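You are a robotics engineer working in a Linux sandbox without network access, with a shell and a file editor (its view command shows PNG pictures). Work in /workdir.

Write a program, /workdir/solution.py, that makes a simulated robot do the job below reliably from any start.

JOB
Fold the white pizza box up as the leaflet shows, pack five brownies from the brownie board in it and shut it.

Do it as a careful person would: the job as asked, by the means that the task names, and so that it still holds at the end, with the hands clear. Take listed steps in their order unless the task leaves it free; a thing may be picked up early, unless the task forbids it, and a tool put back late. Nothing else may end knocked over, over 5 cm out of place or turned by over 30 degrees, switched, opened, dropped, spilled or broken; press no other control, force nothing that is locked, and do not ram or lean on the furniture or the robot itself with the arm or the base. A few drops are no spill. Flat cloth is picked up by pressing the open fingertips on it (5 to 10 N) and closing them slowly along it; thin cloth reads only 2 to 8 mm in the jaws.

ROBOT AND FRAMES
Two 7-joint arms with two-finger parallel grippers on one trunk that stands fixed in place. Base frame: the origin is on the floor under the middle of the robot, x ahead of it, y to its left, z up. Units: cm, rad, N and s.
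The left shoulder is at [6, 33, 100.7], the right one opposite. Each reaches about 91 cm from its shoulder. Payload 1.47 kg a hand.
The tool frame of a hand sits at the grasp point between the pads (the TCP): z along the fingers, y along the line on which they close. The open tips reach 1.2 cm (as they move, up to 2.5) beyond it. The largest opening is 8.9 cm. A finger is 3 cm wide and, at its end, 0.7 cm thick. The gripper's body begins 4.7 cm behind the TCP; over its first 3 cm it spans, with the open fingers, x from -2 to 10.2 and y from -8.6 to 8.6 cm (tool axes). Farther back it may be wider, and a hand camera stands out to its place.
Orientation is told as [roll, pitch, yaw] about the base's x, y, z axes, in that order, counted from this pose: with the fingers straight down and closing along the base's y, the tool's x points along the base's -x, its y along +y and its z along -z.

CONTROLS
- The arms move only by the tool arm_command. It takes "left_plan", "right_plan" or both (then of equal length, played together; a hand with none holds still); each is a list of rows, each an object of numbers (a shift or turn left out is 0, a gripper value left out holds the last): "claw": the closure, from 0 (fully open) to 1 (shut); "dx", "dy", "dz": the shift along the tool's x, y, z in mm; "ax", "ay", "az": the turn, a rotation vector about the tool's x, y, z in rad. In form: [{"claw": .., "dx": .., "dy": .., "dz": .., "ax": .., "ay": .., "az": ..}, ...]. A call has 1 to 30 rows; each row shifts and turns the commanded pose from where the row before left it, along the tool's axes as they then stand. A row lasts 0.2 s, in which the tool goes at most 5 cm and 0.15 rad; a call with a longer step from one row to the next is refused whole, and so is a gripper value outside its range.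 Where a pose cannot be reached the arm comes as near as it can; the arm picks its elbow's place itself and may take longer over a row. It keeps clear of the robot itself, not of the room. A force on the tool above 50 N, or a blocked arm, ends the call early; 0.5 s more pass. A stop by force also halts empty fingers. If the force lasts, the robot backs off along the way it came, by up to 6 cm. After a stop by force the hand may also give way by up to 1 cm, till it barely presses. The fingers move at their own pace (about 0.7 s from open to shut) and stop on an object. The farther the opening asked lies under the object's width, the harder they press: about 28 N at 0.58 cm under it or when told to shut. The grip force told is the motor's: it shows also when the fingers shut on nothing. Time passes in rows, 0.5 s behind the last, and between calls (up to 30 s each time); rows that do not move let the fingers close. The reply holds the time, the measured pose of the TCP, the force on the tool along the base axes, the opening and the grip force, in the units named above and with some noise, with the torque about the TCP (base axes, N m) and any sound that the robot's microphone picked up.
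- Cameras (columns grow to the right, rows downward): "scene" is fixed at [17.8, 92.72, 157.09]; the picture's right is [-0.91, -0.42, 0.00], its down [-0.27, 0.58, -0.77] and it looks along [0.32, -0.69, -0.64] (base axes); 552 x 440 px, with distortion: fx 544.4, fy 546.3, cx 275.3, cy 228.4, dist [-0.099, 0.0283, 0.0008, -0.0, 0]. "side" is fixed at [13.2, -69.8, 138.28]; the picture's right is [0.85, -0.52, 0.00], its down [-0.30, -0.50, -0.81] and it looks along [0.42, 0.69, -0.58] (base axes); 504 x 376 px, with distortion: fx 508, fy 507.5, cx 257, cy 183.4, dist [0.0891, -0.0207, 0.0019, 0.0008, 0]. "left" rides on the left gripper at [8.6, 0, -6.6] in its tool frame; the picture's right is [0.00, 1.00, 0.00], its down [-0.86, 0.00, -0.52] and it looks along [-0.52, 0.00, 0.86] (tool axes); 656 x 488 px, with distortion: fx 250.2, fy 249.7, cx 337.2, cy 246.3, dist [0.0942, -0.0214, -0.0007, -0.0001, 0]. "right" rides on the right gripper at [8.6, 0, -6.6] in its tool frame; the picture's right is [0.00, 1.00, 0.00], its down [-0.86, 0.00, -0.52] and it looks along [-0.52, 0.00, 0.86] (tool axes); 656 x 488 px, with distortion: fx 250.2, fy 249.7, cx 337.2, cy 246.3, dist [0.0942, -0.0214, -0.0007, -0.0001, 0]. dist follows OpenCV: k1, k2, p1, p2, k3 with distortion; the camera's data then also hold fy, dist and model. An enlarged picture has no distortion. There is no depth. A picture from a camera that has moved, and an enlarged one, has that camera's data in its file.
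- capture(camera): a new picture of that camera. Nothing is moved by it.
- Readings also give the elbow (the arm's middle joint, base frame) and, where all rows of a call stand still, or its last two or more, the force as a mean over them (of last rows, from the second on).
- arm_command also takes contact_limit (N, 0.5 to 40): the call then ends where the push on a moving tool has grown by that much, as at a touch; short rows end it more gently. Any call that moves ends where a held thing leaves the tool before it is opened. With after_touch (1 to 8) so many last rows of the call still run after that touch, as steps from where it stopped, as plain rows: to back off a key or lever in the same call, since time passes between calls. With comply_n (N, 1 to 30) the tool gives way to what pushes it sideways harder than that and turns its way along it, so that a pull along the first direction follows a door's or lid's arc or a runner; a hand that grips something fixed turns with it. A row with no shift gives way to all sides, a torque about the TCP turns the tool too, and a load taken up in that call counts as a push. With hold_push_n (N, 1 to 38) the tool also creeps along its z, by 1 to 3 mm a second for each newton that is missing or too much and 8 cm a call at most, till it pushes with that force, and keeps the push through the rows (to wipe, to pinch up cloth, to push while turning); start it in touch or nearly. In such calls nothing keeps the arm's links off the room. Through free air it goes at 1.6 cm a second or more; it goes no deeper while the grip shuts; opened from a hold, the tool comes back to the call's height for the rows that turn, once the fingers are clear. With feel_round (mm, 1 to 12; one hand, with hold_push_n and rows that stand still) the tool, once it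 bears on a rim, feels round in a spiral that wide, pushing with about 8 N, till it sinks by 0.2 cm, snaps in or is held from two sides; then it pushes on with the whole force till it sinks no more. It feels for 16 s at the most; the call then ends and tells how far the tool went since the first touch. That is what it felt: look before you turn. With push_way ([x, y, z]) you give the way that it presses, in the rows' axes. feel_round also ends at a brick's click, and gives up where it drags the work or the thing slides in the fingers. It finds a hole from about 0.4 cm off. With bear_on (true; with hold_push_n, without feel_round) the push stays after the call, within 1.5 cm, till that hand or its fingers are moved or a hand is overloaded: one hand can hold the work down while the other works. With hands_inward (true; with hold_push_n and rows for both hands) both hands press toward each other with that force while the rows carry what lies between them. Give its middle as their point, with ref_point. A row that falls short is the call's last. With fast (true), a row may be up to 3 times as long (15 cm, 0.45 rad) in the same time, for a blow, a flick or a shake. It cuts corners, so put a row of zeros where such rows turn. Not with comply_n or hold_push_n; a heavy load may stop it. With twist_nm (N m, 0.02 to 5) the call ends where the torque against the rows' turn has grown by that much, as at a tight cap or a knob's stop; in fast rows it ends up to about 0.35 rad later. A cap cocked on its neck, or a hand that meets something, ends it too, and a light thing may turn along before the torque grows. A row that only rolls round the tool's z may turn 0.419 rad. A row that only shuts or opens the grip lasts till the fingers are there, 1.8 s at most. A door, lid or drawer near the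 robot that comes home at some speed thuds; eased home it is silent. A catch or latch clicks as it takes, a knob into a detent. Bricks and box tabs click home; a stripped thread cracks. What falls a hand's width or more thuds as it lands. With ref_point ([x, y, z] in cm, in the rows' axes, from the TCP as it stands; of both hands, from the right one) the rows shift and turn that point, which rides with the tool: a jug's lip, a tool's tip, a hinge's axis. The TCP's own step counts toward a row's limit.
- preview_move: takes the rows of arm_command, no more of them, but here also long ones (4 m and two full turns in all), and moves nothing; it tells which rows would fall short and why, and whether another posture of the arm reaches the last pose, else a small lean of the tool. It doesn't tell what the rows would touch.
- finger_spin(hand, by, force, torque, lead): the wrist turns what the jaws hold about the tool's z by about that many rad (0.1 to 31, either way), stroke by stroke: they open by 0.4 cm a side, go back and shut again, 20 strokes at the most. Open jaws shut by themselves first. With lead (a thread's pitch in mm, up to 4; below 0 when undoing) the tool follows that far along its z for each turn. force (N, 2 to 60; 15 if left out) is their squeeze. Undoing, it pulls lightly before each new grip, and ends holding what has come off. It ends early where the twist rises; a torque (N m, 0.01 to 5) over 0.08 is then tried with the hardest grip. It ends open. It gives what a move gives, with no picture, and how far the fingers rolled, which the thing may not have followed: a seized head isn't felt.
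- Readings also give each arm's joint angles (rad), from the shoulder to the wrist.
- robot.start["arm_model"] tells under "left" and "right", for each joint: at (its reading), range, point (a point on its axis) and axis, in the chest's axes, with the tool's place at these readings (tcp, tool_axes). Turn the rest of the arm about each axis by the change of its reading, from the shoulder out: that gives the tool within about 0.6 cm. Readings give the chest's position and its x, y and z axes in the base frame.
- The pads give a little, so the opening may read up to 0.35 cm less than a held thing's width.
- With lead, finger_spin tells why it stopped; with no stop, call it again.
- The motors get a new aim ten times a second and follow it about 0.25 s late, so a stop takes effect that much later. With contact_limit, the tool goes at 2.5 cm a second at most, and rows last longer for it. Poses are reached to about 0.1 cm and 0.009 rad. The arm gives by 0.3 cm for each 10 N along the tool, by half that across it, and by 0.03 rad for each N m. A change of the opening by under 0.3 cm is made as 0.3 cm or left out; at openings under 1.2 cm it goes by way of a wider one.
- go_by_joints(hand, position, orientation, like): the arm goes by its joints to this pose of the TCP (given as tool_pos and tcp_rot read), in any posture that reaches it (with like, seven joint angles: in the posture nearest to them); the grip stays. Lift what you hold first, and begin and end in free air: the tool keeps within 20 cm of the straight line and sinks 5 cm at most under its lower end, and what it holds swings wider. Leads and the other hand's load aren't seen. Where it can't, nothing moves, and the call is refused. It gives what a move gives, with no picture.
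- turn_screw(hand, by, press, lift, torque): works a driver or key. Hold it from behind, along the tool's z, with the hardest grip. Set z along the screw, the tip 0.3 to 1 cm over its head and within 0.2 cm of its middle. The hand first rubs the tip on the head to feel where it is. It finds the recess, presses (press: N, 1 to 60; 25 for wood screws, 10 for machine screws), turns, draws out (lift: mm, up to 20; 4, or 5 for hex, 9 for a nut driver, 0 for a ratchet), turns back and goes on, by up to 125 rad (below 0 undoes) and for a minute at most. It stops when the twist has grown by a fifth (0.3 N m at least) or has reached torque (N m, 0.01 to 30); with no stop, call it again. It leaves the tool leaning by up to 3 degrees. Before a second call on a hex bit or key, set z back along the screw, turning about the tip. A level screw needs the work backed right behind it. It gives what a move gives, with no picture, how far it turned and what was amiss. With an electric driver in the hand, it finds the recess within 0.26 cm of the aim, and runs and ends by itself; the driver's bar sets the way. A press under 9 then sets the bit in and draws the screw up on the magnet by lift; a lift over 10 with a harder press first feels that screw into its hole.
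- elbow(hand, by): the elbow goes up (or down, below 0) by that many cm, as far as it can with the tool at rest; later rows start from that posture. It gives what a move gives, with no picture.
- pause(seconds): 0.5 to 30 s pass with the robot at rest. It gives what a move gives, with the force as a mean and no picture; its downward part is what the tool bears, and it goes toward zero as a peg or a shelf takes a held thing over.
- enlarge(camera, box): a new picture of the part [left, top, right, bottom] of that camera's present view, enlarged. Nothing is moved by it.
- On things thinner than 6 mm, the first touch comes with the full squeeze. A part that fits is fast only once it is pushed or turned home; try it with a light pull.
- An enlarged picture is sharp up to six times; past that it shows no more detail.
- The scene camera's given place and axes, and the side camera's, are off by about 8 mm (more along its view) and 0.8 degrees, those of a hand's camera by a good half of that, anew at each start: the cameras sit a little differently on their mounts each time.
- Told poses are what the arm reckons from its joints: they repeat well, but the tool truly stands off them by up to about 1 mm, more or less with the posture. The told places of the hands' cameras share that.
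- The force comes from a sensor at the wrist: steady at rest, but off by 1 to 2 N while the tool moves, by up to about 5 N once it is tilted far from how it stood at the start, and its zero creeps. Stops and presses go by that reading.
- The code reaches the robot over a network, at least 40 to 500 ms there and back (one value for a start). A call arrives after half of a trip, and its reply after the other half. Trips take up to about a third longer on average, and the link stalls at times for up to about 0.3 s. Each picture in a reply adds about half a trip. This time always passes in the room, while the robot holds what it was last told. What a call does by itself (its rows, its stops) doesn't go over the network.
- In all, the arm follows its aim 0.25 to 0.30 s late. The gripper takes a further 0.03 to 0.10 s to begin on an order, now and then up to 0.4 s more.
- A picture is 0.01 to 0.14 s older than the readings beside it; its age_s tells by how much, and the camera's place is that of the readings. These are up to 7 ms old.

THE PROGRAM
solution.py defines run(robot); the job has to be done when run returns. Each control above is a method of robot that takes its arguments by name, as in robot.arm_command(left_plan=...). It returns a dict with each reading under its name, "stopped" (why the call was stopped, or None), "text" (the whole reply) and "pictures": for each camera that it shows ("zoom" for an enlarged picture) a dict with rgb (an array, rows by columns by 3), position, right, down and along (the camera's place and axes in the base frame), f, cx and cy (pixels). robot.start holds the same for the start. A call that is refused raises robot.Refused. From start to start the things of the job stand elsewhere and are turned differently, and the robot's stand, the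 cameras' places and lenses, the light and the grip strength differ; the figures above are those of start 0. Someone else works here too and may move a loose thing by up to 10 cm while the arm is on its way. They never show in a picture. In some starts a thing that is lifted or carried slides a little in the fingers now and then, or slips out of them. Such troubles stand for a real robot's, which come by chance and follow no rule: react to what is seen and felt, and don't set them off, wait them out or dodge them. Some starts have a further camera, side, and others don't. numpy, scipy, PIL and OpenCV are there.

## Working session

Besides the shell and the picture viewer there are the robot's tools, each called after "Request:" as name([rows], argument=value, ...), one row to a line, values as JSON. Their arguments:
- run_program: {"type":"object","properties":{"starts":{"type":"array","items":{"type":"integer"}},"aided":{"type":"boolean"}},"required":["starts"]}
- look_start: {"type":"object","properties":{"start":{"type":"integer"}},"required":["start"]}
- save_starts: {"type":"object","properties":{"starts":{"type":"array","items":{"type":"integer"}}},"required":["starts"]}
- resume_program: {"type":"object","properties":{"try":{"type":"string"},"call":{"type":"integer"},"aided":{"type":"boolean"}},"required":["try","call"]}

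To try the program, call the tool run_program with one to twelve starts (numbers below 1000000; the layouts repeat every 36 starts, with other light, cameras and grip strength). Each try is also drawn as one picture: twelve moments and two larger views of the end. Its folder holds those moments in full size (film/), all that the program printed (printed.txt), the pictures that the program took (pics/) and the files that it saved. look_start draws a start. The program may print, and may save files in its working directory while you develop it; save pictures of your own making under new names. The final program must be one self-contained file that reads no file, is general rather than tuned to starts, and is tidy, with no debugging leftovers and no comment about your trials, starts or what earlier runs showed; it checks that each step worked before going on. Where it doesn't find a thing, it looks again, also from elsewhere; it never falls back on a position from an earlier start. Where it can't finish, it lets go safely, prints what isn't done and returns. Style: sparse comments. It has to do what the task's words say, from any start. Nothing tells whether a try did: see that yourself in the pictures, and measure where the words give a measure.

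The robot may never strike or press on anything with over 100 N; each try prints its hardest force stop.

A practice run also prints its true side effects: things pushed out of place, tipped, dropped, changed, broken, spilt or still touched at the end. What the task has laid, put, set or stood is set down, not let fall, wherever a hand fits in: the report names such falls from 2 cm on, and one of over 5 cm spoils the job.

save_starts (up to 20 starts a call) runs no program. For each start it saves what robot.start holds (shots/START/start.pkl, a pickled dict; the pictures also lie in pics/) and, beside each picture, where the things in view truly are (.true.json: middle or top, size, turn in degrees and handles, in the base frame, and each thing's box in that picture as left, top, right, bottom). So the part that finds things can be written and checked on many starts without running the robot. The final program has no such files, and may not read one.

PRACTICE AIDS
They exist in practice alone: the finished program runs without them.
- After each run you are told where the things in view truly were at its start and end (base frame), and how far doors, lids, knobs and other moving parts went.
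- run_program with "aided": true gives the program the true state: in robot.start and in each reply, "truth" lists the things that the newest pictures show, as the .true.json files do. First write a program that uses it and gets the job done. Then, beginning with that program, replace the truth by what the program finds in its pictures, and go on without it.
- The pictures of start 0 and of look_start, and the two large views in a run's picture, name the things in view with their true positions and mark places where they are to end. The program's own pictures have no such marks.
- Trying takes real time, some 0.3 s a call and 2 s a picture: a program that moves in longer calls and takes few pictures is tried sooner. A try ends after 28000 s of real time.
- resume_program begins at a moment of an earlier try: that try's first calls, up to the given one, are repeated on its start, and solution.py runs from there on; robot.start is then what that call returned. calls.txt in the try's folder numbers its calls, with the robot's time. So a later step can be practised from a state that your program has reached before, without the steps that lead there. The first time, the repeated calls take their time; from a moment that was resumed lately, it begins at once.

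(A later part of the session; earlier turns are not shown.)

Request:
run_program(starts=[193,229], aided=true)

```text
start 193: the program ran to its end; ended at 799 s after 378 calls; force stops 0; side effects: none; picture: runs/111_start193/film.png
truly, at the start (base frame, cm): white pizza box middle [64.8, -1.0, 74.2], turned -3.0 degrees; brownie middle [64.7, -25.4, 76.1], turned 71.0 degrees; white pizza box inside top [64.8, -0.9, 74.3], turned -3.0 degrees; brownie middle [79.5, -34.5, 76.0], turned 69.0 degrees; brownie middle [74.0, -24.7, 76.1], turned 73.0 degrees; brownie middle [71.5, -31.7, 76.0], turned 67.0 degrees; brownie middle [82.0, -27.5, 76.1], turned 76.0 degrees; white pizza box left side middle [53.1, -0.5, 74.2], turned to -0.0 degrees (shut 90.0, open 0.0); white pizza box left back ear middle [53.6, 11.7, 74.2], turned to 0.0 degrees (shut 90.0, open 0.0); white pizza box left front ear middle [52.5, -12.7, 74.2], turned to -0.0 degrees (shut 90.0, open 0.0); white pizza box back wall middle [65.3, 11.2, 74.2], turned to 0.0 degrees (shut 90.0, open 0.0); white pizza box left lid wing middle [55.2, 23.7, 74.2], turned to 0.0 degrees (shut 90.0, open 0.0); white pizza box front wall middle [64.2, -13.2, 74.2], turned to 0.0 degrees (shut 90.0, open 0.0); white pizza box wall top middle [64.1, -16.1, 74.2], turned to -0.0 degrees (shut 90.0, open 0.0); white pizza box inner wall middle [63.9, -19.0, 74.1], turned to -0.0 degrees (shut 90.0, open 0.0); white pizza box lid middle [65.9, 22.9, 74.2], turned to 0.0 degrees (shut 90.0, open 0.0)
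truly, at the end (base frame, cm): white pizza box middle [55.8, 1.1, 74.1], turned 0.0 degrees; brownie middle [60.7, 4.9, 75.2], turned 91.0 degrees; white pizza box inside top [55.8, 1.3, 74.3], turned 0.0 degrees; brownie middle [60.6, -1.8, 75.2], turned 91.0 degrees; brownie middle [55.6, 1.5, 75.2], turned 91.0 degrees; brownie middle [50.5, 4.8, 75.2], turned 90.0 degrees; brownie middle [50.7, -1.9, 75.2], turned 91.0 degrees; white pizza box wall top middle [55.8, -8.3, 79.3], turned to 81.9 degrees (shut 90.0, open 0.0); white pizza box front wall middle [55.8, -8.6, 76.7], turned to 89.5 degrees (shut 90.0, open 0.0); white pizza box inner wall middle [55.8, -7.9, 76.8], turned to 97.2 degrees (shut 90.0, open 0.0); white pizza box right front ear middle [62.1, -8.2, 76.7], turned to 89.6 degrees (shut 90.0, open 0.0); white pizza box lid flap middle [55.8, -7.5, 76.5], turned to 88.1 degrees (shut 90.0, open 0.0); white pizza box back wall middle [55.7, 10.8, 76.7], turned to 89.9 degrees (shut 90.0, open 0.0); white pizza box right back ear middle [62.1, 10.5, 76.7], turned to 89.6 degrees (shut 90.0, open 0.0); white pizza box left front ear middle [49.6, -8.3, 76.7], turned to 89.6 degrees (shut 90.0, open 0.0); white pizza box left back ear middle [49.4, 10.4, 76.7], turned to 89.6 degrees (shut 90.0, open 0.0)
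truly, parts that move: white pizza box left side turns from 90 (shut) to 0 (open) degrees: -0 at the start, -0 to 141.4 on the way, 89.4 at the end; white pizza box left back ear turns from 90 (shut) to 0 (open) degrees: 0 at the start, -14.2 to 157.9 on the way, 89.6 at the end; white pizza box left front ear turns from 90 (shut) to 0 (open) degrees: -0 at the start, -14.3 to 146.9 on the way, 89.6 at the end; white pizza box back wall turns from 90 (shut) to 0 (open) degrees: 0 at the start, -0.6 to 90.5 on the way, 89.9 at the end; white pizza box left lid wing turns from 90 (shut) to 0 (open) degrees: 0 at the start, 0 to 157.5 on the way, 92.2 at the end; white pizza box front wall turns from 90 (shut) to 0 (open) degrees: 0 at the start, 0 to 90.7 on the way, 89.5 at the end; white pizza box wall top turns from 90 (shut) to 0 (open) degrees: -0 at the start, -0 to 96.6 on the way, 81.9 at the end; white pizza box inner wall turns from 90 (shut) to 0 (open) degrees: -0 at the start, -0.3 to 108.4 on the way, 97.2 at the end
The box is folded, holds five brownies and is shut.

start 229: the program ran to its end; ended at 719 s after 383 calls; force stops 0; side effects: none; picture: runs/111_start229/film.png
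truly, at the start (base frame, cm): white pizza box middle [64.8, -1.0, 74.2], turned -3.0 degrees; brownie middle [64.7, -25.4, 76.1], turned 71.0 degrees; white pizza box inside top [64.8, -0.9, 74.3], turned -3.0 degrees; brownie middle [79.5, -34.5, 76.0], turned 69.0 degrees; brownie middle [74.0, -24.7, 76.1], turned 73.0 degrees; brownie middle [71.5, -31.7, 76.0], turned 67.0 degrees; brownie middle [82.0, -27.5, 76.1], turned 76.0 degrees; white pizza box left side middle [53.1, -0.5, 74.2], turned to -0.0 degrees (shut 90.0, open 0.0); white pizza box left back ear middle [53.6, 11.7, 74.2], turned to 0.0 degrees (shut 90.0, open 0.0); white pizza box left front ear middle [52.5, -12.7, 74.2], turned to -0.0 degrees (shut 90.0, open 0.0); white pizza box back wall middle [65.3, 11.2, 74.2], turned to 0.0 degrees (shut 90.0, open 0.0); white pizza box front wall middle [64.2, -13.2, 74.2], turned to 0.0 degrees (shut 90.0, open 0.0); white pizza box left lid wing middle [55.2, 23.7, 74.2], turned to 0.0 degrees (shut 90.0, open 0.0); white pizza box inner wall middle [63.9, -19.0, 74.1], turned to -0.0 degrees (shut 90.0, open 0.0); white pizza box wall top middle [64.1, -16.1, 74.2], turned to -0.0 degrees (shut 90.0, open 0.0); white pizza box lid middle [65.9, 22.9, 74.2], turned to 0.0 degrees (shut 90.0, open 0.0)
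truly, at the end (base frame, cm): white pizza box middle [56.0, 0.9, 74.1], turned 1.0 degrees; brownie middle [61.0, 4.7, 75.2], turned 91.0 degrees; white pizza box inside top [56.0, 1.1, 74.3], turned 1.0 degrees; brownie middle [60.9, -2.1, 75.2], turned 90.0 degrees; brownie middle [56.0, 1.2, 75.2], turned 91.0 degrees; brownie middle [50.9, 4.6, 75.2], turned 91.0 degrees; brownie middle [50.9, -2.2, 75.2], turned 91.0 degrees; white pizza box wall top middle [56.1, -8.5, 79.3], turned to 82.2 degrees (shut 90.0, open 0.0); white pizza box front wall middle [56.1, -8.8, 76.7], turned to 89.5 degrees (shut 90.0, open 0.0); white pizza box inner wall middle [56.1, -8.1, 76.8], turned to 97.0 degrees (shut 90.0, open 0.0); white pizza box right front ear middle [62.3, -8.4, 76.7], turned to 89.6 degrees (shut 90.0, open 0.0); white pizza box lid flap middle [56.1, -7.7, 76.5], turned to 88.1 degrees (shut 90.0, open 0.0); white pizza box back wall middle [55.9, 10.6, 76.7], turned to 89.9 degrees (shut 90.0, open 0.0); white pizza box right back ear middle [62.2, 10.3, 76.7], turned to 89.6 degrees (shut 90.0, open 0.0); white pizza box left front ear middle [49.8, -8.5, 76.7], turned to 89.6 degrees (shut 90.0, open 0.0); white pizza box left back ear middle [49.6, 10.2, 76.7], turned to 89.6 degrees (shut 90.0, open 0.0)
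truly, parts that move: white pizza box left side turns from 90 (shut) to 0 (open) degrees: -0 at the start, -0 to 140.4 on the way, 89.4 at the end; white pizza box left back ear turns from 90 (shut) to 0 (open) degrees: 0 at the start, -12 to 155.3 on the way, 89.6 at the end; white pizza box left front ear turns from 90 (shut) to 0 (open) degrees: -0 at the start, -12 to 148.6 on the way, 89.6 at the end; white pizza box back wall turns from 90 (shut) to 0 (open) degrees: 0 at the start, -0.9 to 90.5 on the way, 89.9 at the end; white pizza box front wall turns from 90 (shut) to 0 (open) degrees: 0 at the start, -0.1 to 90.7 on the way, 89.5 at the end; white pizza box left lid wing turns from 90 (shut) to 0 (open) degrees: 0 at the start, -0.1 to 158.3 on the way, 92.4 at the end; white pizza box inner wall turns from 90 (shut) to 0 (open) degrees: -0 at the start, -0.4 to 108.6 on the way, 97 at the end; white pizza box wall top turns from 90 (shut) to 0 (open) degrees: -0 at the start, -0 to 96.3 on the way, 82.2 at the end
The box is folded, holds five brownies and is shut.
```

```bash
cd /workdir; echo "leant: $(cat runs/111_*/log.txt | grep -c leant)"; for s in 193 229; do ./T 111 $s 14 170 | grep BROWN | awk '{printf "%s/%s ",$2,$4}'; echo; grep -o "Er\[[^]]*\]" runs/111_start$s/log.txt | awk -F'[[,]' '{print $3}' | sort -n | head -1; done; ./M final && cp solution.py final_112.bak && diff final_107.bak solution.py; awk 'length>120' solution.py | wc -l; grep -nE "open\(|truth|pickle|imwrite|\blog\(" solution.py | head; python3 -m pyflakes solution.py 2>&1 | head -3
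```

```text
leant: 0
0/5 4/5 5/5 2/5 2/5 1/5 4/5 5/5 2/5 2/5 2/5 4/5 5/5 2/5 3/5 3/5 4/5 5/5 2/5 2/5 4/5 4/5 5/5 1/5 1/5 5/5 
-32
0/5 4/5 5/5 2/5 1/5 1/5 4/5 5/5 2/5 1/5 2/5 4/5 5/5 3/5 2/5 3/5 4/5 5/5 2/5 2/5 4/5 4/5 5/5 1/5 1/5 5/5 
-35
Tue Dec 29 18:52:28 2026
544c544,545
<         (red, green, _), beside = self.colour_at(top), self.colour_at(around)
---
>         (red, green, blue), beside = self.colour_at(top), self.colour_at(around)
>         like_wood = green - blue > 0.44 * (red - blue)
546c547
<         if red < 1.15 * green or not stands_out:
---
>         if red < 1.15 * green or like_wood or not stands_out:
1409a1411,1413
>         # The forearm must not lean out sideways, where a rail or a wall may stand by the table.
>         outermost = min(brownie.origin[1], self.arms.shoulder['right'][1]) - 2
>         grasps[1:] = [(frame, lean) for frame, lean in grasps[1:] if frame.world(-25 * sin(lean) * EX)[1] > outermost]
0
python3.13: No module named pyflakes
```

Request:
run_program(starts=[265,230,231,232,233,234,235,236,237,238,239,240])

```text
start 265: the program ran to its end; ended at 715 s after 382 calls; force stops 0; side effects: none; picture: runs/112_start265/film.png
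truly, at the start (base frame, cm): white pizza box middle [64.8, -1.0, 74.2], turned -3.0 degrees; brownie middle [64.7, -25.4, 76.1], turned 71.0 degrees; white pizza box inside top [64.8, -0.9, 74.3], turned -3.0 degrees; brownie middle [79.5, -34.5, 76.0], turned 69.0 degrees; brownie middle [74.0, -24.7, 76.1], turned 73.0 degrees; brownie middle [71.5, -31.7, 76.0], turned 67.0 degrees; brownie middle [82.0, -27.5, 76.1], turned 76.0 degrees; white pizza box left back ear middle [53.6, 11.7, 74.2], turned to 0.0 degrees (shut 90.0, open 0.0); white pizza box left side middle [53.1, -0.5, 74.2], turned to -0.0 degrees (shut 90.0, open 0.0); white pizza box left lid wing middle [55.2, 23.7, 74.2], turned to 0.0 degrees (shut 90.0, open 0.0); white pizza box back wall middle [65.3, 11.2, 74.2], turned to 0.0 degrees (shut 90.0, open 0.0); white pizza box lid middle [65.9, 22.9, 74.2], turned to 0.0 degrees (shut 90.0, open 0.0); white pizza box left front ear middle [52.5, -12.7, 74.2], turned to -0.0 degrees (shut 90.0, open 0.0); white pizza box right back ear middle [77.0, 10.6, 74.1], turned to 0.0 degrees (shut 90.0, open 0.0); white pizza box front wall middle [64.2, -13.2, 74.2], turned to 0.0 degrees (shut 90.0, open 0.0); white pizza box inner wall middle [63.9, -19.0, 74.1], turned to -0.0 degrees (shut 90.0, open 0.0)
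truly, at the end (base frame, cm): white pizza box middle [55.7, 1.1, 74.1], turned -1.0 degrees; brownie middle [60.7, 5.0, 75.2], turned 89.0 degrees; white pizza box inside top [55.7, 1.2, 74.3], turned -1.0 degrees; brownie middle [60.6, -1.8, 75.2], turned 89.0 degrees; brownie middle [55.5, 1.6, 75.2], turned 89.0 degrees; brownie middle [50.5, 5.2, 75.2], turned 89.0 degrees; brownie middle [50.5, -1.7, 75.2], turned 89.0 degrees; white pizza box wall top middle [55.5, -8.3, 79.3], turned to 82.1 degrees (shut 90.0, open 0.0); white pizza box front wall middle [55.5, -8.6, 76.7], turned to 89.5 degrees (shut 90.0, open 0.0); white pizza box inner wall middle [55.5, -7.9, 76.8], turned to 97.1 degrees (shut 90.0, open 0.0); white pizza box right front ear middle [61.7, -8.4, 76.7], turned to 89.6 degrees (shut 90.0, open 0.0); white pizza box lid flap middle [55.5, -7.5, 76.5], turned to 85.3 degrees (shut 90.0, open 0.0); white pizza box back wall middle [55.9, 10.8, 76.7], turned to 87.7 degrees (shut 90.0, open 0.0); white pizza box right back ear middle [62.2, 10.3, 76.7], turned to 89.5 degrees (shut 90.0, open 0.0); white pizza box left front ear middle [49.3, -8.2, 76.7], turned to 89.6 degrees (shut 90.0, open 0.0); white pizza box left back ear middle [49.5, 10.5, 76.7], turned to 89.7 degrees (shut 90.0, open 0.0)
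truly, parts that move: white pizza box left back ear turns from 90 (shut) to 0 (open) degrees: 0 at the start, -16.7 to 155.9 on the way, 89.7 at the end; white pizza box left side turns from 90 (shut) to 0 (open) degrees: -0 at the start, -0 to 142.2 on the way, 89.6 at the end; white pizza box left lid wing turns from 90 (shut) to 0 (open) degrees: 0 at the start, -0.2 to 161 on the way, 93.7 at the end; white pizza box back wall turns from 90 (shut) to 0 (open) degrees: 0 at the start, -0.7 to 90.5 on the way, 87.7 at the end; white pizza box lid turns from 90 (shut) to 0 (open) degrees: 0 at the start, -1.2 to 94.4 on the way, 94.4 at the end; white pizza box left front ear turns from 90 (shut) to 0 (open) degrees: -0 at the start, -16.8 to 146.8 on the way, 89.6 at the end; white pizza box right back ear turns from 90 (shut) to 0 (open) degrees: 0 at the start, -9.2 to 154 on the way, 89.5 at the end; white pizza box front wall turns from 90 (shut) to 0 (open) degrees: 0 at the start, -0.1 to 90.8 on the way, 89.5 at the end
The box is folded, holds five brownies and is shut.

start 230: the program ran to its end; ended at 667 s after 380 calls; force stops 0; side effects: none; picture: runs/112_start230/film.png
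truly, at the start (base frame, cm): white pizza box middle [55.3, -6.8, 74.2], turned -1.0 degrees; brownie middle [71.7, -37.5, 76.0], turned -113.0 degrees; white pizza box inside top [55.3, -6.6, 74.3], turned -1.0 degrees; brownie middle [65.2, -30.8, 76.1], turned -116.0 degrees; brownie middle [57.4, -27.6, 76.2], turned -115.0 degrees; brownie middle [54.5, -34.3, 76.1], turned -107.0 degrees; brownie middle [62.4, -37.6, 76.0], turned -110.0 degrees; white pizza box left side middle [43.5, -6.6, 74.2], turned to -0.0 degrees (shut 90.0, open 0.0); white pizza box left back ear middle [43.8, 5.6, 74.2], turned to 0.0 degrees (shut 90.0, open 0.0); white pizza box back wall middle [55.5, 5.5, 74.2], turned to 0.0 degrees (shut 90.0, open 0.0); white pizza box left front ear middle [43.4, -18.8, 74.2], turned to -0.0 degrees (shut 90.0, open 0.0); brownie board middle [63.8, -34.2, 74.7], turned -113.0 degrees; white pizza box front wall middle [55.1, -19.0, 74.2], turned to 0.0 degrees (shut 90.0, open 0.0); white pizza box inner wall middle [55.0, -24.7, 74.1], turned to -0.0 degrees (shut 90.0, open 0.0); white pizza box left lid wing middle [44.9, 17.7, 74.2], turned to 0.0 degrees (shut 90.0, open 0.0); white pizza box lid middle [55.6, 17.2, 74.2], turned to 0.0 degrees (shut 90.0, open 0.0)
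truly, at the end (base frame, cm): white pizza box middle [49.4, 1.0, 74.1], turned 0.0 degrees; brownie middle [54.3, 4.8, 75.2], turned -89.0 degrees; white pizza box inside top [49.4, 1.2, 74.3], turned 0.0 degrees; brownie middle [54.4, -2.1, 75.2], turned -90.0 degrees; brownie middle [49.3, 1.3, 75.2], turned -90.0 degrees; brownie middle [44.4, 4.7, 75.2], turned -90.0 degrees; brownie middle [44.3, -2.1, 75.2], turned -90.0 degrees; white pizza box wall top middle [49.4, -8.4, 79.3], turned to 81.9 degrees (shut 90.0, open 0.0); white pizza box front wall middle [49.4, -8.7, 76.7], turned to 89.5 degrees (shut 90.0, open 0.0); white pizza box inner wall middle [49.4, -8.0, 76.8], turned to 97.2 degrees (shut 90.0, open 0.0); white pizza box right front ear middle [55.7, -8.3, 76.7], turned to 89.6 degrees (shut 90.0, open 0.0); white pizza box lid flap middle [49.4, -7.6, 76.5], turned to 87.6 degrees (shut 90.0, open 0.0); white pizza box back wall middle [49.4, 10.7, 76.7], turned to 89.5 degrees (shut 90.0, open 0.0); white pizza box right back ear middle [55.7, 10.3, 76.7], turned to 89.8 degrees (shut 90.0, open 0.0); white pizza box left front ear middle [43.2, -8.4, 76.7], turned to 89.6 degrees (shut 90.0, open 0.0); white pizza box left back ear middle [43.0, 10.3, 76.7], turned to 89.6 degrees (shut 90.0, open 0.0)
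truly, parts that move: white pizza box left side turns from 90 (shut) to 0 (open) degrees: -0 at the start, -0 to 141.6 on the way, 89.5 at the end; white pizza box left back ear turns from 90 (shut) to 0 (open) degrees: 0 at the start, -14.6 to 155.6 on the way, 89.6 at the end; white pizza box back wall turns from 90 (shut) to 0 (open) degrees: 0 at the start, -0.3 to 90.5 on the way, 89.5 at the end; white pizza box left front ear turns from 90 (shut) to 0 (open) degrees: -0 at the start, -14.7 to 147.7 on the way, 89.6 at the end; white pizza box front wall turns from 90 (shut) to 0 (open) degrees: 0 at the start, -0.1 to 90.7 on the way, 89.5 at the end; white pizza box inner wall turns from 90 (shut) to 0 (open) degrees: -0 at the start, -0.3 to 108.5 on the way, 97.2 at the end; white pizza box left lid wing turns from 90 (shut) to 0 (open) degrees: 0 at the start, 0 to 159 on the way, 92.6 at the end; white pizza box lid turns from 90 (shut) to 0 (open) degrees: 0 at the start, -1.2 to 92.6 on the way, 92.6 at the end
The box is folded, holds five brownies and is shut.

start 231: the program ran to its end; ended at 678 s after 361 calls; force stops 0; side effects: none; picture: runs/112_start231/film.png
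truly, at the start (base frame, cm): white pizza box middle [58.3, 2.5, 74.1], turned -8.0 degrees; brownie middle [79.0, -31.3, 75.9], turned -88.0 degrees; white pizza box inside top [58.4, 2.7, 74.3], turned -8.0 degrees; brownie middle [70.3, -27.9, 75.9], turned -92.0 degrees; brownie middle [61.8, -28.2, 75.9], turned -90.0 degrees; brownie middle [62.1, -35.6, 75.9], turned -83.0 degrees; brownie middle [70.6, -35.3, 75.9], turned -85.0 degrees; white pizza box left side middle [46.7, 4.1, 74.1], turned to 0.0 degrees (shut 90.0, open 0.0); white pizza box left back ear middle [48.4, 16.2, 74.1], turned to 0.0 degrees (shut 90.0, open 0.0); white pizza box left front ear middle [45.1, -8.0, 74.1], turned to -0.0 degrees (shut 90.0, open 0.0); white pizza box back wall middle [60.0, 14.7, 74.1], turned to -0.0 degrees (shut 90.0, open 0.0); white pizza box front wall middle [56.7, -9.6, 74.1], turned to -0.0 degrees (shut 90.0, open 0.0); white pizza box left lid wing middle [51.0, 28.0, 74.1], turned to 0.0 degrees (shut 90.0, open 0.0); white pizza box wall top middle [56.3, -12.4, 74.1], turned to -0.0 degrees (shut 90.0, open 0.0); white pizza box lid middle [61.6, 26.3, 74.1], turned to 0.0 degrees (shut 90.0, open 0.0); white pizza box inner wall middle [55.9, -15.2, 74.1], turned to 0.0 degrees (shut 90.0, open 0.0)
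truly, at the end (base frame, cm): white pizza box middle [53.0, 0.8, 74.1], turned 0.0 degrees; brownie middle [57.9, 4.6, 75.2], turned -90.0 degrees; white pizza box inside top [53.0, 0.9, 74.3], turned 0.0 degrees; brownie middle [57.7, -2.4, 75.2], turned -90.0 degrees; brownie middle [52.8, 1.1, 75.2], turned -90.0 degrees; brownie middle [47.6, 4.5, 75.2], turned -90.0 degrees; brownie middle [47.7, -2.3, 75.2], turned -90.0 degrees; white pizza box wall top middle [52.9, -8.6, 79.3], turned to 81.6 degrees (shut 90.0, open 0.0); white pizza box front wall middle [52.9, -8.9, 76.7], turned to 89.5 degrees (shut 90.0, open 0.0); white pizza box right front ear middle [59.2, -8.6, 76.7], turned to 89.6 degrees (shut 90.0, open 0.0); white pizza box inner wall middle [53.0, -8.2, 76.8], turned to 97.5 degrees (shut 90.0, open 0.0); white pizza box back wall middle [53.1, 10.5, 76.7], turned to 89.0 degrees (shut 90.0, open 0.0); white pizza box lid flap middle [53.0, -7.8, 76.5], turned to 87.0 degrees (shut 90.0, open 0.0); white pizza box right back ear middle [59.4, 10.0, 76.7], turned to 90.2 degrees (shut 90.0, open 0.0); white pizza box left front ear middle [46.7, -8.5, 76.7], turned to 89.6 degrees (shut 90.0, open 0.0); white pizza box left back ear middle [46.8, 10.2, 76.7], turned to 89.5 degrees (shut 90.0, open 0.0)
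truly, parts that move: white pizza box left side turns from 90 (shut) to 0 (open) degrees: 0 at the start, 0 to 141.7 on the way, 89.5 at the end; white pizza box left back ear turns from 90 (shut) to 0 (open) degrees: 0 at the start, -14.9 to 152.4 on the way, 89.5 at the end; white pizza box left front ear turns from 90 (shut) to 0 (open) degrees: -0 at the start, -14.9 to 146.7 on the way, 89.6 at the end; white pizza box back wall turns from 90 (shut) to 0 (open) degrees: -0 at the start, -0.5 to 90.5 on the way, 89 at the end; white pizza box front wall turns from 90 (shut) to 0 (open) degrees: -0 at the start, -0 to 90.6 on the way, 89.5 at the end; white pizza box left lid wing turns from 90 (shut) to 0 (open) degrees: 0 at the start, 0 to 158.8 on the way, 92.2 at the end; white pizza box wall top turns from 90 (shut) to 0 (open) degrees: -0 at the start, -0 to 96.9 on the way, 81.6 at the end; white pizza box lid turns from 90 (shut) to 0 (open) degrees: 0 at the start, -1.1 to 93 on the way, 93 at the end
The box is folded, holds five brownies and is shut.

start 232: the program ran to its end; ended at 709 s after 389 calls; force stops 0; side effects: none; picture: runs/112_start232/film.png
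truly, at the start (base frame, cm): white pizza box middle [56.7, 7.8, 74.1], turned 11.0 degrees; brownie middle [43.5, -28.6, 75.9], turned -83.0 degrees; white pizza box inside top [56.7, 8.0, 74.3], turned 11.0 degrees; brownie middle [60.9, -29.7, 75.9], turned -81.0 degrees; brownie middle [44.7, -35.9, 75.9], turned -76.0 degrees; brownie middle [51.9, -27.3, 75.9], turned -85.0 degrees; brownie middle [53.1, -34.6, 75.9], turned -79.0 degrees; brownie board middle [52.5, -31.0, 74.5], turned -81.0 degrees; white pizza box left side middle [45.2, 5.6, 74.1], turned to 0.0 degrees (shut 90.0, open 0.0); white pizza box left front ear middle [47.5, -6.4, 74.1], turned to -0.0 degrees (shut 90.0, open 0.0); white pizza box front wall middle [59.0, -4.2, 74.1], turned to -0.0 degrees (shut 90.0, open 0.0); white pizza box wall top middle [59.5, -7.0, 74.1], turned to -0.0 degrees (shut 90.0, open 0.0); white pizza box inner wall middle [60.0, -9.8, 74.1], turned to 0.0 degrees (shut 90.0, open 0.0); white pizza box left back ear middle [42.9, 17.6, 74.1], turned to 0.0 degrees (shut 90.0, open 0.0); white pizza box back wall middle [54.4, 19.8, 74.1], turned to -0.0 degrees (shut 90.0, open 0.0); white pizza box right side middle [68.2, 10.0, 74.1], turned to 0.0 degrees (shut 90.0, open 0.0)
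truly, at the end (base frame, cm): white pizza box middle [51.3, 0.7, 74.1], turned 0.0 degrees; brownie middle [56.3, 4.4, 75.2], turned -90.0 degrees; white pizza box inside top [51.3, 0.8, 74.3], turned 0.0 degrees; brownie middle [56.3, -2.4, 75.2], turned -90.0 degrees; brownie middle [51.4, 1.0, 75.2], turned -90.0 degrees; brownie middle [46.3, -2.4, 75.2], turned -90.0 degrees; white pizza box wall top middle [51.3, -8.7, 79.3], turned to 81.6 degrees (shut 90.0, open 0.0); white pizza box front wall middle [51.3, -9.0, 76.7], turned to 89.5 degrees (shut 90.0, open 0.0); white pizza box right front ear middle [57.5, -8.7, 76.7], turned to 89.6 degrees (shut 90.0, open 0.0); white pizza box inner wall middle [51.3, -8.3, 76.8], turned to 97.5 degrees (shut 90.0, open 0.0); white pizza box lid flap middle [51.3, -7.8, 76.5], turned to 85.3 degrees (shut 90.0, open 0.0); white pizza box back wall middle [51.3, 10.4, 76.7], turned to 87.7 degrees (shut 90.0, open 0.0); white pizza box right back ear middle [57.6, 10.0, 76.7], turned to 89.5 degrees (shut 90.0, open 0.0); white pizza box left front ear middle [45.0, -8.7, 76.7], turned to 89.6 degrees (shut 90.0, open 0.0); white pizza box left back ear middle [45.0, 10.0, 76.7], turned to 89.7 degrees (shut 90.0, open 0.0); white pizza box lid middle [51.3, 1.4, 78.9], turned to 94.4 degrees (shut 90.0, open 0.0)
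truly, parts that move: white pizza box left side turns from 90 (shut) to 0 (open) degrees: 0 at the start, 0 to 141.2 on the way, 89.6 at the end; white pizza box left front ear turns from 90 (shut) to 0 (open) degrees: -0 at the start, -13.8 to 145.9 on the way, 89.6 at the end; white pizza box front wall turns from 90 (shut) to 0 (open) degrees: -0 at the start, -0.1 to 90.6 on the way, 89.5 at the end; white pizza box wall top turns from 90 (shut) to 0 (open) degrees: -0 at the start, -0 to 97.3 on the way, 81.6 at the end; white pizza box inner wall turns from 90 (shut) to 0 (open) degrees: 0 at the start, -0.3 to 107.7 on the way, 97.5 at the end; white pizza box left back ear turns from 90 (shut) to 0 (open) degrees: 0 at the start, -13.8 to 155.9 on the way, 89.7 at the end; white pizza box back wall turns from 90 (shut) to 0 (open) degrees: -0 at the start, -0.5 to 90.5 on the way, 87.7 at the end; white pizza box right side turns from 90 (shut) to 0 (open) degrees: 0 at the start, 0 to 137.7 on the way, 89.9 at the end
The box is folded, holds five brownies and is shut.

start 233: the program ran to its end; ended at 744 s after 385 calls; force stops 0; side effects: none; picture: runs/112_start233/film.png
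truly, at the start (base frame, cm): white pizza box middle [62.3, 9.7, 74.2], turned 24.0 degrees; brownie middle [57.8, -24.1, 75.9], turned -85.0 degrees; white pizza box inside top [62.2, 9.8, 74.3], turned 24.0 degrees; brownie middle [57.8, -16.7, 75.9], turned -93.0 degrees; brownie middle [66.3, -24.2, 75.9], turned -88.0 degrees; brownie middle [74.8, -20.6, 75.9], turned -91.0 degrees; brownie middle [66.3, -16.8, 75.9], turned -94.0 degrees; white pizza box left back ear middle [46.6, 16.1, 74.2], turned to -0.0 degrees (shut 90.0, open 0.0); white pizza box left lid wing middle [42.6, 27.5, 74.1], turned to 0.0 degrees (shut 90.0, open 0.0); white pizza box left side middle [51.6, 4.9, 74.2], turned to -0.0 degrees (shut 90.0, open 0.0); white pizza box back wall middle [57.3, 20.9, 74.2], turned to -0.1 degrees (shut 90.0, open 0.0); white pizza box lid middle [52.6, 31.6, 74.1], turned to 0.1 degrees (shut 90.0, open 0.0); white pizza box left front ear middle [56.6, -6.3, 74.2], turned to 0.0 degrees (shut 90.0, open 0.0); white pizza box lid flap middle [48.0, 41.8, 74.1], turned to -0.0 degrees (shut 90.0, open 0.0); white pizza box right back ear middle [68.0, 25.6, 74.2], turned to -0.0 degrees (shut 90.0, open 0.0); white pizza box right lid wing middle [62.2, 36.2, 74.2], turned to 0.0 degrees (shut 90.0, open 0.0)
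truly, at the end (base frame, cm): white pizza box middle [48.8, 1.0, 74.1], turned 0.0 degrees; brownie middle [53.9, 4.7, 75.2], turned -90.0 degrees; white pizza box inside top [48.8, 1.1, 74.3], turned 0.0 degrees; brownie middle [53.8, -2.0, 75.2], turned -90.0 degrees; brownie middle [48.9, 1.4, 75.2], turned -90.0 degrees; brownie middle [43.7, 4.7, 75.2], turned -90.0 degrees; brownie middle [43.8, -2.0, 75.2], turned -90.0 degrees; white pizza box wall top middle [48.8, -8.4, 79.3], turned to 82.0 degrees (shut 90.0, open 0.0); white pizza box front wall middle [48.8, -8.7, 76.7], turned to 89.5 degrees (shut 90.0, open 0.0); white pizza box inner wall middle [48.8, -8.0, 76.8], turned to 97.1 degrees (shut 90.0, open 0.0); white pizza box right front ear middle [55.0, -8.4, 76.7], turned to 89.6 degrees (shut 90.0, open 0.0); white pizza box lid flap middle [48.8, -7.6, 76.5], turned to 87.0 degrees (shut 90.0, open 0.0); white pizza box back wall middle [48.9, 10.7, 76.7], turned to 89.0 degrees (shut 90.0, open 0.0); white pizza box right back ear middle [55.2, 10.3, 76.7], turned to 89.5 degrees (shut 90.0, open 0.0); white pizza box left front ear middle [42.5, -8.4, 76.7], turned to 89.6 degrees (shut 90.0, open 0.0); white pizza box left back ear middle [42.5, 10.3, 76.7], turned to 89.9 degrees (shut 90.0, open 0.0)
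truly, parts that move: white pizza box left back ear turns from 90 (shut) to 0 (open) degrees: -0 at the start, -13.8 to 156.4 on the way, 89.9 at the end; white pizza box left lid wing turns from 90 (shut) to 0 (open) degrees: 0 at the start, 0 to 160.6 on the way, 93.9 at the end; white pizza box left side turns from 90 (shut) to 0 (open) degrees: -0 at the start, -0 to 141.2 on the way, 89.5 at the end; white pizza box back wall turns from 90 (shut) to 0 (open) degrees: -0.1 at the start, -0.6 to 90.5 on the way, 89 at the end; white pizza box lid turns from 90 (shut) to 0 (open) degrees: 0.1 at the start, -1.2 to 93 on the way, 93 at the end; white pizza box left front ear turns from 90 (shut) to 0 (open) degrees: 0 at the start, -13.8 to 146.9 on the way, 89.6 at the end; white pizza box lid flap turns from 90 (shut) to 0 (open) degrees: -0 at the start, -0 to 106.5 on the way, 87 at the end; white pizza box right back ear turns from 90 (shut) to 0 (open) degrees: -0 at the start, -7.3 to 154 on the way, 89.5 at the end
The box is folded, holds five brownies and is shut.

start 234: the program ran to its end; ended at 704 s after 360 calls; force stops 0; side effects: none; picture: runs/112_start234/film.png
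truly, at the start (base frame, cm): white pizza box middle [63.3, 3.9, 74.2], turned -16.0 degrees; brownie middle [69.3, -26.1, 75.9], turned -109.0 degrees; white pizza box inside top [63.3, 4.0, 74.3], turned -16.0 degrees; brownie middle [61.1, -23.9, 75.9], turned -107.0 degrees; brownie middle [67.4, -33.3, 75.9], turned -103.0 degrees; brownie middle [59.2, -31.0, 75.9], turned -100.0 degrees; brownie middle [76.6, -31.9, 75.9], turned -105.0 degrees; white pizza box left side middle [52.0, 7.2, 74.2], turned to -0.0 degrees (shut 90.0, open 0.0); white pizza box left back ear middle [55.5, 18.9, 74.2], turned to -0.0 degrees (shut 90.0, open 0.0); white pizza box left front ear middle [48.6, -4.6, 74.2], turned to 0.0 degrees (shut 90.0, open 0.0); white pizza box back wall middle [66.7, 15.6, 74.2], turned to -0.1 degrees (shut 90.0, open 0.0); white pizza box front wall middle [59.8, -7.9, 74.2], turned to 0.0 degrees (shut 90.0, open 0.0); white pizza box wall top middle [59.0, -10.6, 74.2], turned to 0.0 degrees (shut 90.0, open 0.0); white pizza box left lid wing middle [59.8, 30.2, 74.1], turned to 0.0 degrees (shut 90.0, open 0.0); white pizza box inner wall middle [58.2, -13.3, 74.1], turned to 0.0 degrees (shut 90.0, open 0.0); white pizza box lid middle [70.0, 26.8, 74.1], turned to 0.1 degrees (shut 90.0, open 0.0)
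truly, at the end (base frame, cm): white pizza box middle [53.4, 0.9, 74.1], turned -1.0 degrees; brownie middle [58.6, 4.5, 75.2], turned -91.0 degrees; white pizza box inside top [53.4, 1.0, 74.3], turned -1.0 degrees; brownie middle [58.0, -2.3, 75.2], turned -92.0 degrees; brownie middle [53.1, 1.2, 75.2], turned -91.0 degrees; brownie middle [48.3, 4.8, 75.2], turned -91.0 degrees; white pizza box wall top middle [53.2, -8.5, 79.3], turned to 81.8 degrees (shut 90.0, open 0.0); white pizza box front wall middle [53.2, -8.8, 76.7], turned to 89.5 degrees (shut 90.0, open 0.0); white pizza box inner wall middle [53.2, -8.1, 76.8], turned to 97.3 degrees (shut 90.0, open 0.0); white pizza box right front ear middle [59.5, -8.6, 76.7], turned to 89.6 degrees (shut 90.0, open 0.0); white pizza box lid flap middle [53.2, -7.7, 76.5], turned to 88.1 degrees (shut 90.0, open 0.0); white pizza box back wall middle [53.6, 10.5, 76.7], turned to 89.9 degrees (shut 90.0, open 0.0); white pizza box right back ear middle [59.9, 10.1, 76.7], turned to 89.6 degrees (shut 90.0, open 0.0); white pizza box left front ear middle [47.0, -8.3, 76.7], turned to 89.6 degrees (shut 90.0, open 0.0); white pizza box left back ear middle [47.3, 10.3, 76.7], turned to 89.6 degrees (shut 90.0, open 0.0); white pizza box lid middle [53.4, 1.4, 78.9], turned to 92.1 degrees (shut 90.0, open 0.0)
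truly, parts that move: white pizza box left side turns from 90 (shut) to 0 (open) degrees: -0 at the start, -0 to 142.8 on the way, 89.4 at the end; white pizza box left back ear turns from 90 (shut) to 0 (open) degrees: -0 at the start, -18.3 to 154.2 on the way, 89.6 at the end; white pizza box left front ear turns from 90 (shut) to 0 (open) degrees: 0 at the start, -18.4 to 147.8 on the way, 89.6 at the end; white pizza box back wall turns from 90 (shut) to 0 (open) degrees: -0.1 at the start, -0.6 to 90.5 on the way, 89.9 at the end; white pizza box front wall turns from 90 (shut) to 0 (open) degrees: 0 at the start, -0.1 to 90.6 on the way, 89.5 at the end; white pizza box wall top turns from 90 (shut) to 0 (open) degrees: 0 at the start, 0 to 96.9 on the way, 81.8 at the end; white pizza box left lid wing turns from 90 (shut) to 0 (open) degrees: 0 at the start, 0 to 161.1 on the way, 94 at the end; white pizza box inner wall turns from 90 (shut) to 0 (open) degrees: 0 at the start, -0.2 to 107.9 on the way, 97.3 at the end
The box is folded, holds five brownies and is shut.

start 235: the program ran to its end; ended at 620 s after 359 calls; force stops 0; side effects: none; picture: runs/112_start235/film.png
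truly, at the start (base frame, cm): white pizza box middle [63.3, 17.9, 74.2], turned 5.0 degrees; brownie middle [62.4, -17.5, 75.9], turned 108.0 degrees; white pizza box inside top [63.3, 18.1, 74.3], turned 5.0 degrees; brownie middle [72.6, -22.3, 75.9], turned 104.0 degrees; brownie middle [70.6, -15.2, 75.9], turned 111.0 degrees; brownie middle [55.3, -23.4, 75.9], turned 106.0 degrees; brownie middle [64.4, -24.6, 75.9], turned 102.0 degrees; white pizza box left side middle [51.6, 16.9, 74.2], turned to 0.0 degrees (shut 90.0, open 0.0); white pizza box left front ear middle [52.7, 4.7, 74.2], turned to -0.0 degrees (shut 90.0, open 0.0); white pizza box left back ear middle [50.6, 29.0, 74.2], turned to 0.0 degrees (shut 90.0, open 0.0); brownie board middle [63.4, -21.1, 74.5], turned 106.0 degrees; white pizza box front wall middle [64.4, 5.7, 74.2], turned to -0.0 degrees (shut 90.0, open 0.0); white pizza box back wall middle [62.2, 30.1, 74.2], turned to 0.0 degrees (shut 90.0, open 0.0); white pizza box wall top middle [64.6, 2.8, 74.2], turned to 0.0 degrees (shut 90.0, open 0.0); white pizza box left lid wing middle [50.5, 41.1, 74.2], turned to 0.0 degrees (shut 90.0, open 0.0); white pizza box inner wall middle [64.9, 0.0, 74.2], turned to 0.0 degrees (shut 90.0, open 0.0)
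truly, at the end (base frame, cm): white pizza box middle [53.2, 3.0, 74.1], turned -1.0 degrees; brownie middle [58.4, 6.8, 75.2], turned 89.0 degrees; white pizza box inside top [53.2, 3.2, 74.3], turned -1.0 degrees; brownie middle [58.2, -0.2, 75.2], turned 89.0 degrees; brownie middle [53.3, 3.4, 75.2], turned 89.0 degrees; brownie middle [48.4, 6.8, 75.2], turned 89.0 degrees; brownie middle [48.2, 0.0, 75.2], turned 89.0 degrees; white pizza box wall top middle [53.0, -6.4, 79.3], turned to 81.8 degrees (shut 90.0, open 0.0); white pizza box front wall middle [53.0, -6.7, 76.7], turned to 89.5 degrees (shut 90.0, open 0.0); white pizza box inner wall middle [53.0, -6.0, 76.8], turned to 97.3 degrees (shut 90.0, open 0.0); white pizza box right front ear middle [59.2, -6.5, 76.7], turned to 89.6 degrees (shut 90.0, open 0.0); white pizza box lid flap middle [53.0, -5.6, 76.5], turned to 88.0 degrees (shut 90.0, open 0.0); white pizza box back wall middle [53.4, 12.7, 76.7], turned to 89.9 degrees (shut 90.0, open 0.0); white pizza box right back ear middle [59.7, 12.2, 76.7], turned to 90.0 degrees (shut 90.0, open 0.0); white pizza box left front ear middle [46.8, -6.2, 76.7], turned to 89.6 degrees (shut 90.0, open 0.0); white pizza box left back ear middle [47.1, 12.5, 76.7], turned to 89.6 degrees (shut 90.0, open 0.0)
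truly, parts that move: white pizza box left side turns from 90 (shut) to 0 (open) degrees: 0 at the start, 0 to 142.6 on the way, 89.4 at the end; white pizza box left front ear turns from 90 (shut) to 0 (open) degrees: -0 at the start, -17.8 to 148 on the way, 89.6 at the end; white pizza box left back ear turns from 90 (shut) to 0 (open) degrees: 0 at the start, -17.7 to 154.9 on the way, 89.6 at the end; white pizza box front wall turns from 90 (shut) to 0 (open) degrees: -0 at the start, -0 to 90.6 on the way, 89.5 at the end; white pizza box back wall turns from 90 (shut) to 0 (open) degrees: 0 at the start, -0.7 to 90.5 on the way, 89.9 at the end; white pizza box wall top turns from 90 (shut) to 0 (open) degrees: 0 at the start, 0 to 97.1 on the way, 81.8 at the end; white pizza box left lid wing turns from 90 (shut) to 0 (open) degrees: 0 at the start, 0 to 157.5 on the way, 91.2 at the end; white pizza box inner wall turns from 90 (shut) to 0 (open) degrees: 0 at the start, -0.2 to 108.1 on the way, 97.3 at the end
The box is folded, holds five brownies and is shut.

start 236: the program ran to its end; ended at 735 s after 358 calls; force stops 0; side effects: none; picture: runs/112_start236/film.png
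truly, at the start (base frame, cm): white pizza box middle [61.0, -10.7, 74.2], turned 7.0 degrees; brownie middle [75.6, -36.5, 76.1], turned -93.0 degrees; white pizza box inside top [61.0, -10.5, 74.3], turned 7.0 degrees; brownie middle [67.8, -28.5, 76.2], turned -98.0 degrees; brownie middle [76.3, -29.2, 76.2], turned -99.0 degrees; brownie middle [84.4, -33.6, 76.0], turned -95.0 degrees; brownie middle [67.1, -35.7, 76.2], turned -90.0 degrees; white pizza box left back ear middle [48.0, 0.1, 74.2], turned to -0.0 degrees (shut 90.0, open 0.0); white pizza box back wall middle [59.6, 1.5, 74.2], turned to 0.0 degrees (shut 90.0, open 0.0); white pizza box left side middle [49.3, -12.0, 74.2], turned to -0.0 degrees (shut 90.0, open 0.0); white pizza box left lid wing middle [47.6, 12.2, 74.2], turned to -0.0 degrees (shut 90.0, open 0.0); white pizza box lid middle [58.3, 13.1, 74.2], turned to 0.0 degrees (shut 90.0, open 0.0); white pizza box left front ear middle [50.7, -24.2, 74.2], turned to -0.0 degrees (shut 90.0, open 0.0); white pizza box inner wall middle [63.0, -28.5, 74.2], turned to -0.0 degrees (shut 90.0, open 0.0); white pizza box right back ear middle [71.2, 2.7, 74.2], turned to -0.0 degrees (shut 90.0, open 0.0); white pizza box wall top middle [62.7, -25.7, 74.2], turned to -0.0 degrees (shut 90.0, open 0.0)
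truly, at the end (base frame, cm): white pizza box middle [53.1, 0.9, 74.1], turned -1.0 degrees; brownie middle [57.9, 4.6, 75.2], turned -91.0 degrees; white pizza box inside top [53.1, 1.0, 74.3], turned -1.0 degrees; brownie middle [57.9, -2.2, 75.2], turned -91.0 degrees; brownie middle [52.9, 1.2, 75.2], turned -91.0 degrees; brownie middle [47.9, 4.7, 75.2], turned -90.0 degrees; brownie middle [48.0, -2.2, 75.2], turned -90.0 degrees; white pizza box wall top middle [53.0, -8.5, 79.3], turned to 82.1 degrees (shut 90.0, open 0.0); white pizza box front wall middle [53.0, -8.8, 76.7], turned to 89.5 degrees (shut 90.0, open 0.0); white pizza box inner wall middle [53.0, -8.1, 76.8], turned to 97.1 degrees (shut 90.0, open 0.0); white pizza box right front ear middle [59.2, -8.5, 76.7], turned to 89.6 degrees (shut 90.0, open 0.0); white pizza box lid flap middle [53.0, -7.7, 76.5], turned to 87.9 degrees (shut 90.0, open 0.0); white pizza box back wall middle [53.2, 10.5, 76.7], turned to 89.9 degrees (shut 90.0, open 0.0); white pizza box right back ear middle [59.5, 10.1, 76.7], turned to 90.3 degrees (shut 90.0, open 0.0); white pizza box left front ear middle [46.8, -8.4, 76.7], turned to 89.6 degrees (shut 90.0, open 0.0); white pizza box left back ear middle [46.9, 10.3, 76.7], turned to 89.6 degrees (shut 90.0, open 0.0)
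truly, parts that move: white pizza box left back ear turns from 90 (shut) to 0 (open) degrees: -0 at the start, -17.7 to 152.9 on the way, 89.6 at the end; white pizza box back wall turns from 90 (shut) to 0 (open) degrees: 0 at the start, -0.5 to 90.5 on the way, 89.9 at the end; white pizza box left side turns from 90 (shut) to 0 (open) degrees: -0 at the start, -0 to 142.6 on the way, 89.4 at the end; white pizza box left lid wing turns from 90 (shut) to 0 (open) degrees: -0 at the start, -0 to 156.9 on the way, 91.6 at the end; white pizza box lid turns from 90 (shut) to 0 (open) degrees: 0 at the start, -1.2 to 92.2 on the way, 92.2 at the end; white pizza box left front ear turns from 90 (shut) to 0 (open) degrees: -0 at the start, -17.8 to 148.2 on the way, 89.6 at the end; white pizza box inner wall turns from 90 (shut) to 0 (open) degrees: -0 at the start, -0.3 to 107.3 on the way, 97.1 at the end; white pizza box right back ear turns from 90 (shut) to 0 (open) degrees: -0 at the start, -8.8 to 156.9 on the way, 90.3 at the end
The box is folded, holds five brownies and is shut.

start 237: the program ran to its end; ended at 684 s after 384 calls; force stops 0; side effects: none; picture: runs/112_start237/film.png
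truly, at the start (base frame, cm): white pizza box middle [57.5, 5.4, 74.1], turned 15.0 degrees; brownie middle [56.5, -29.2, 75.9], turned -111.0 degrees; white pizza box inside top [57.5, 5.6, 74.3], turned 15.0 degrees; brownie middle [67.4, -26.3, 75.9], turned -120.0 degrees; brownie middle [59.8, -22.6, 75.9], turned -118.0 degrees; brownie middle [73.4, -33.3, 75.9], turned -116.0 degrees; brownie middle [64.2, -32.9, 75.9], turned -113.0 degrees; white pizza box left side middle [46.2, 2.5, 74.1], turned to 0.0 degrees (shut 90.0, open 0.0); white pizza box left back ear middle [43.1, 14.2, 74.1], turned to 0.0 degrees (shut 90.0, open 0.0); white pizza box left front ear middle [49.4, -9.4, 74.1], turned to -0.0 degrees (shut 90.0, open 0.0); brownie board middle [65.8, -29.6, 74.5], turned -116.0 degrees; white pizza box back wall middle [54.4, 17.3, 74.1], turned to -0.0 degrees (shut 90.0, open 0.0); white pizza box left lid wing middle [41.0, 26.2, 74.1], turned to 0.0 degrees (shut 90.0, open 0.0); white pizza box front wall middle [60.7, -6.4, 74.1], turned to -0.0 degrees (shut 90.0, open 0.0); white pizza box wall top middle [61.4, -9.2, 74.1], turned to -0.0 degrees (shut 90.0, open 0.0); white pizza box inner wall middle [62.1, -11.9, 74.1], turned to -0.0 degrees (shut 90.0, open 0.0)
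truly, at the end (base frame, cm): white pizza box middle [53.5, 1.3, 74.1], turned -1.0 degrees; brownie middle [58.4, 5.1, 75.2], turned -91.0 degrees; white pizza box inside top [53.5, 1.4, 74.3], turned -1.0 degrees; brownie middle [58.3, -1.8, 75.2], turned -91.0 degrees; brownie middle [53.3, 1.6, 75.2], turned -91.0 degrees; brownie middle [48.3, 5.2, 75.2], turned -91.0 degrees; brownie middle [48.2, -1.5, 75.2], turned -91.0 degrees; white pizza box wall top middle [53.3, -8.1, 79.3], turned to 81.5 degrees (shut 90.0, open 0.0); white pizza box front wall middle [53.3, -8.4, 76.7], turned to 89.5 degrees (shut 90.0, open 0.0); white pizza box right front ear middle [59.5, -8.2, 76.7], turned to 89.6 degrees (shut 90.0, open 0.0); white pizza box inner wall middle [53.3, -7.7, 76.8], turned to 97.6 degrees (shut 90.0, open 0.0); white pizza box back wall middle [53.7, 11.0, 76.7], turned to 87.9 degrees (shut 90.0, open 0.0); white pizza box lid flap middle [53.3, -7.3, 76.5], turned to 85.5 degrees (shut 90.0, open 0.0); white pizza box right back ear middle [60.0, 10.5, 76.7], turned to 89.5 degrees (shut 90.0, open 0.0); white pizza box left front ear middle [47.1, -8.0, 76.7], turned to 89.6 degrees (shut 90.0, open 0.0); white pizza box left back ear middle [47.4, 10.7, 76.7], turned to 89.7 degrees (shut 90.0, open 0.0)
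truly, parts that move: white pizza box left side turns from 90 (shut) to 0 (open) degrees: 0 at the start, 0 to 141.9 on the way, 89.6 at the end; white pizza box left back ear turns from 90 (shut) to 0 (open) degrees: 0 at the start, -15.8 to 155.6 on the way, 89.7 at the end; white pizza box left front ear turns from 90 (shut) to 0 (open) degrees: -0 at the start, -15.8 to 148.8 on the way, 89.6 at the end; white pizza box back wall turns from 90 (shut) to 0 (open) degrees: -0 at the start, -0.4 to 90.5 on the way, 87.9 at the end; white pizza box left lid wing turns from 90 (shut) to 0 (open) degrees: 0 at the start, 0 to 162.1 on the way, 94.3 at the end; white pizza box front wall turns from 90 (shut) to 0 (open) degrees: -0 at the start, -0 to 90.6 on the way, 89.5 at the end; white pizza box wall top turns from 90 (shut) to 0 (open) degrees: -0 at the start, -0 to 96.9 on the way, 81.5 at the end; white pizza box inner wall turns from 90 (shut) to 0 (open) degrees: -0 at the start, -0.4 to 108.9 on the way, 97.6 at the end
The box is folded, holds five brownies and is shut.

start 238: the program ran to its end; ended at 704 s after 385 calls; force stops 0; side effects: none; picture: runs/112_start238/film.png
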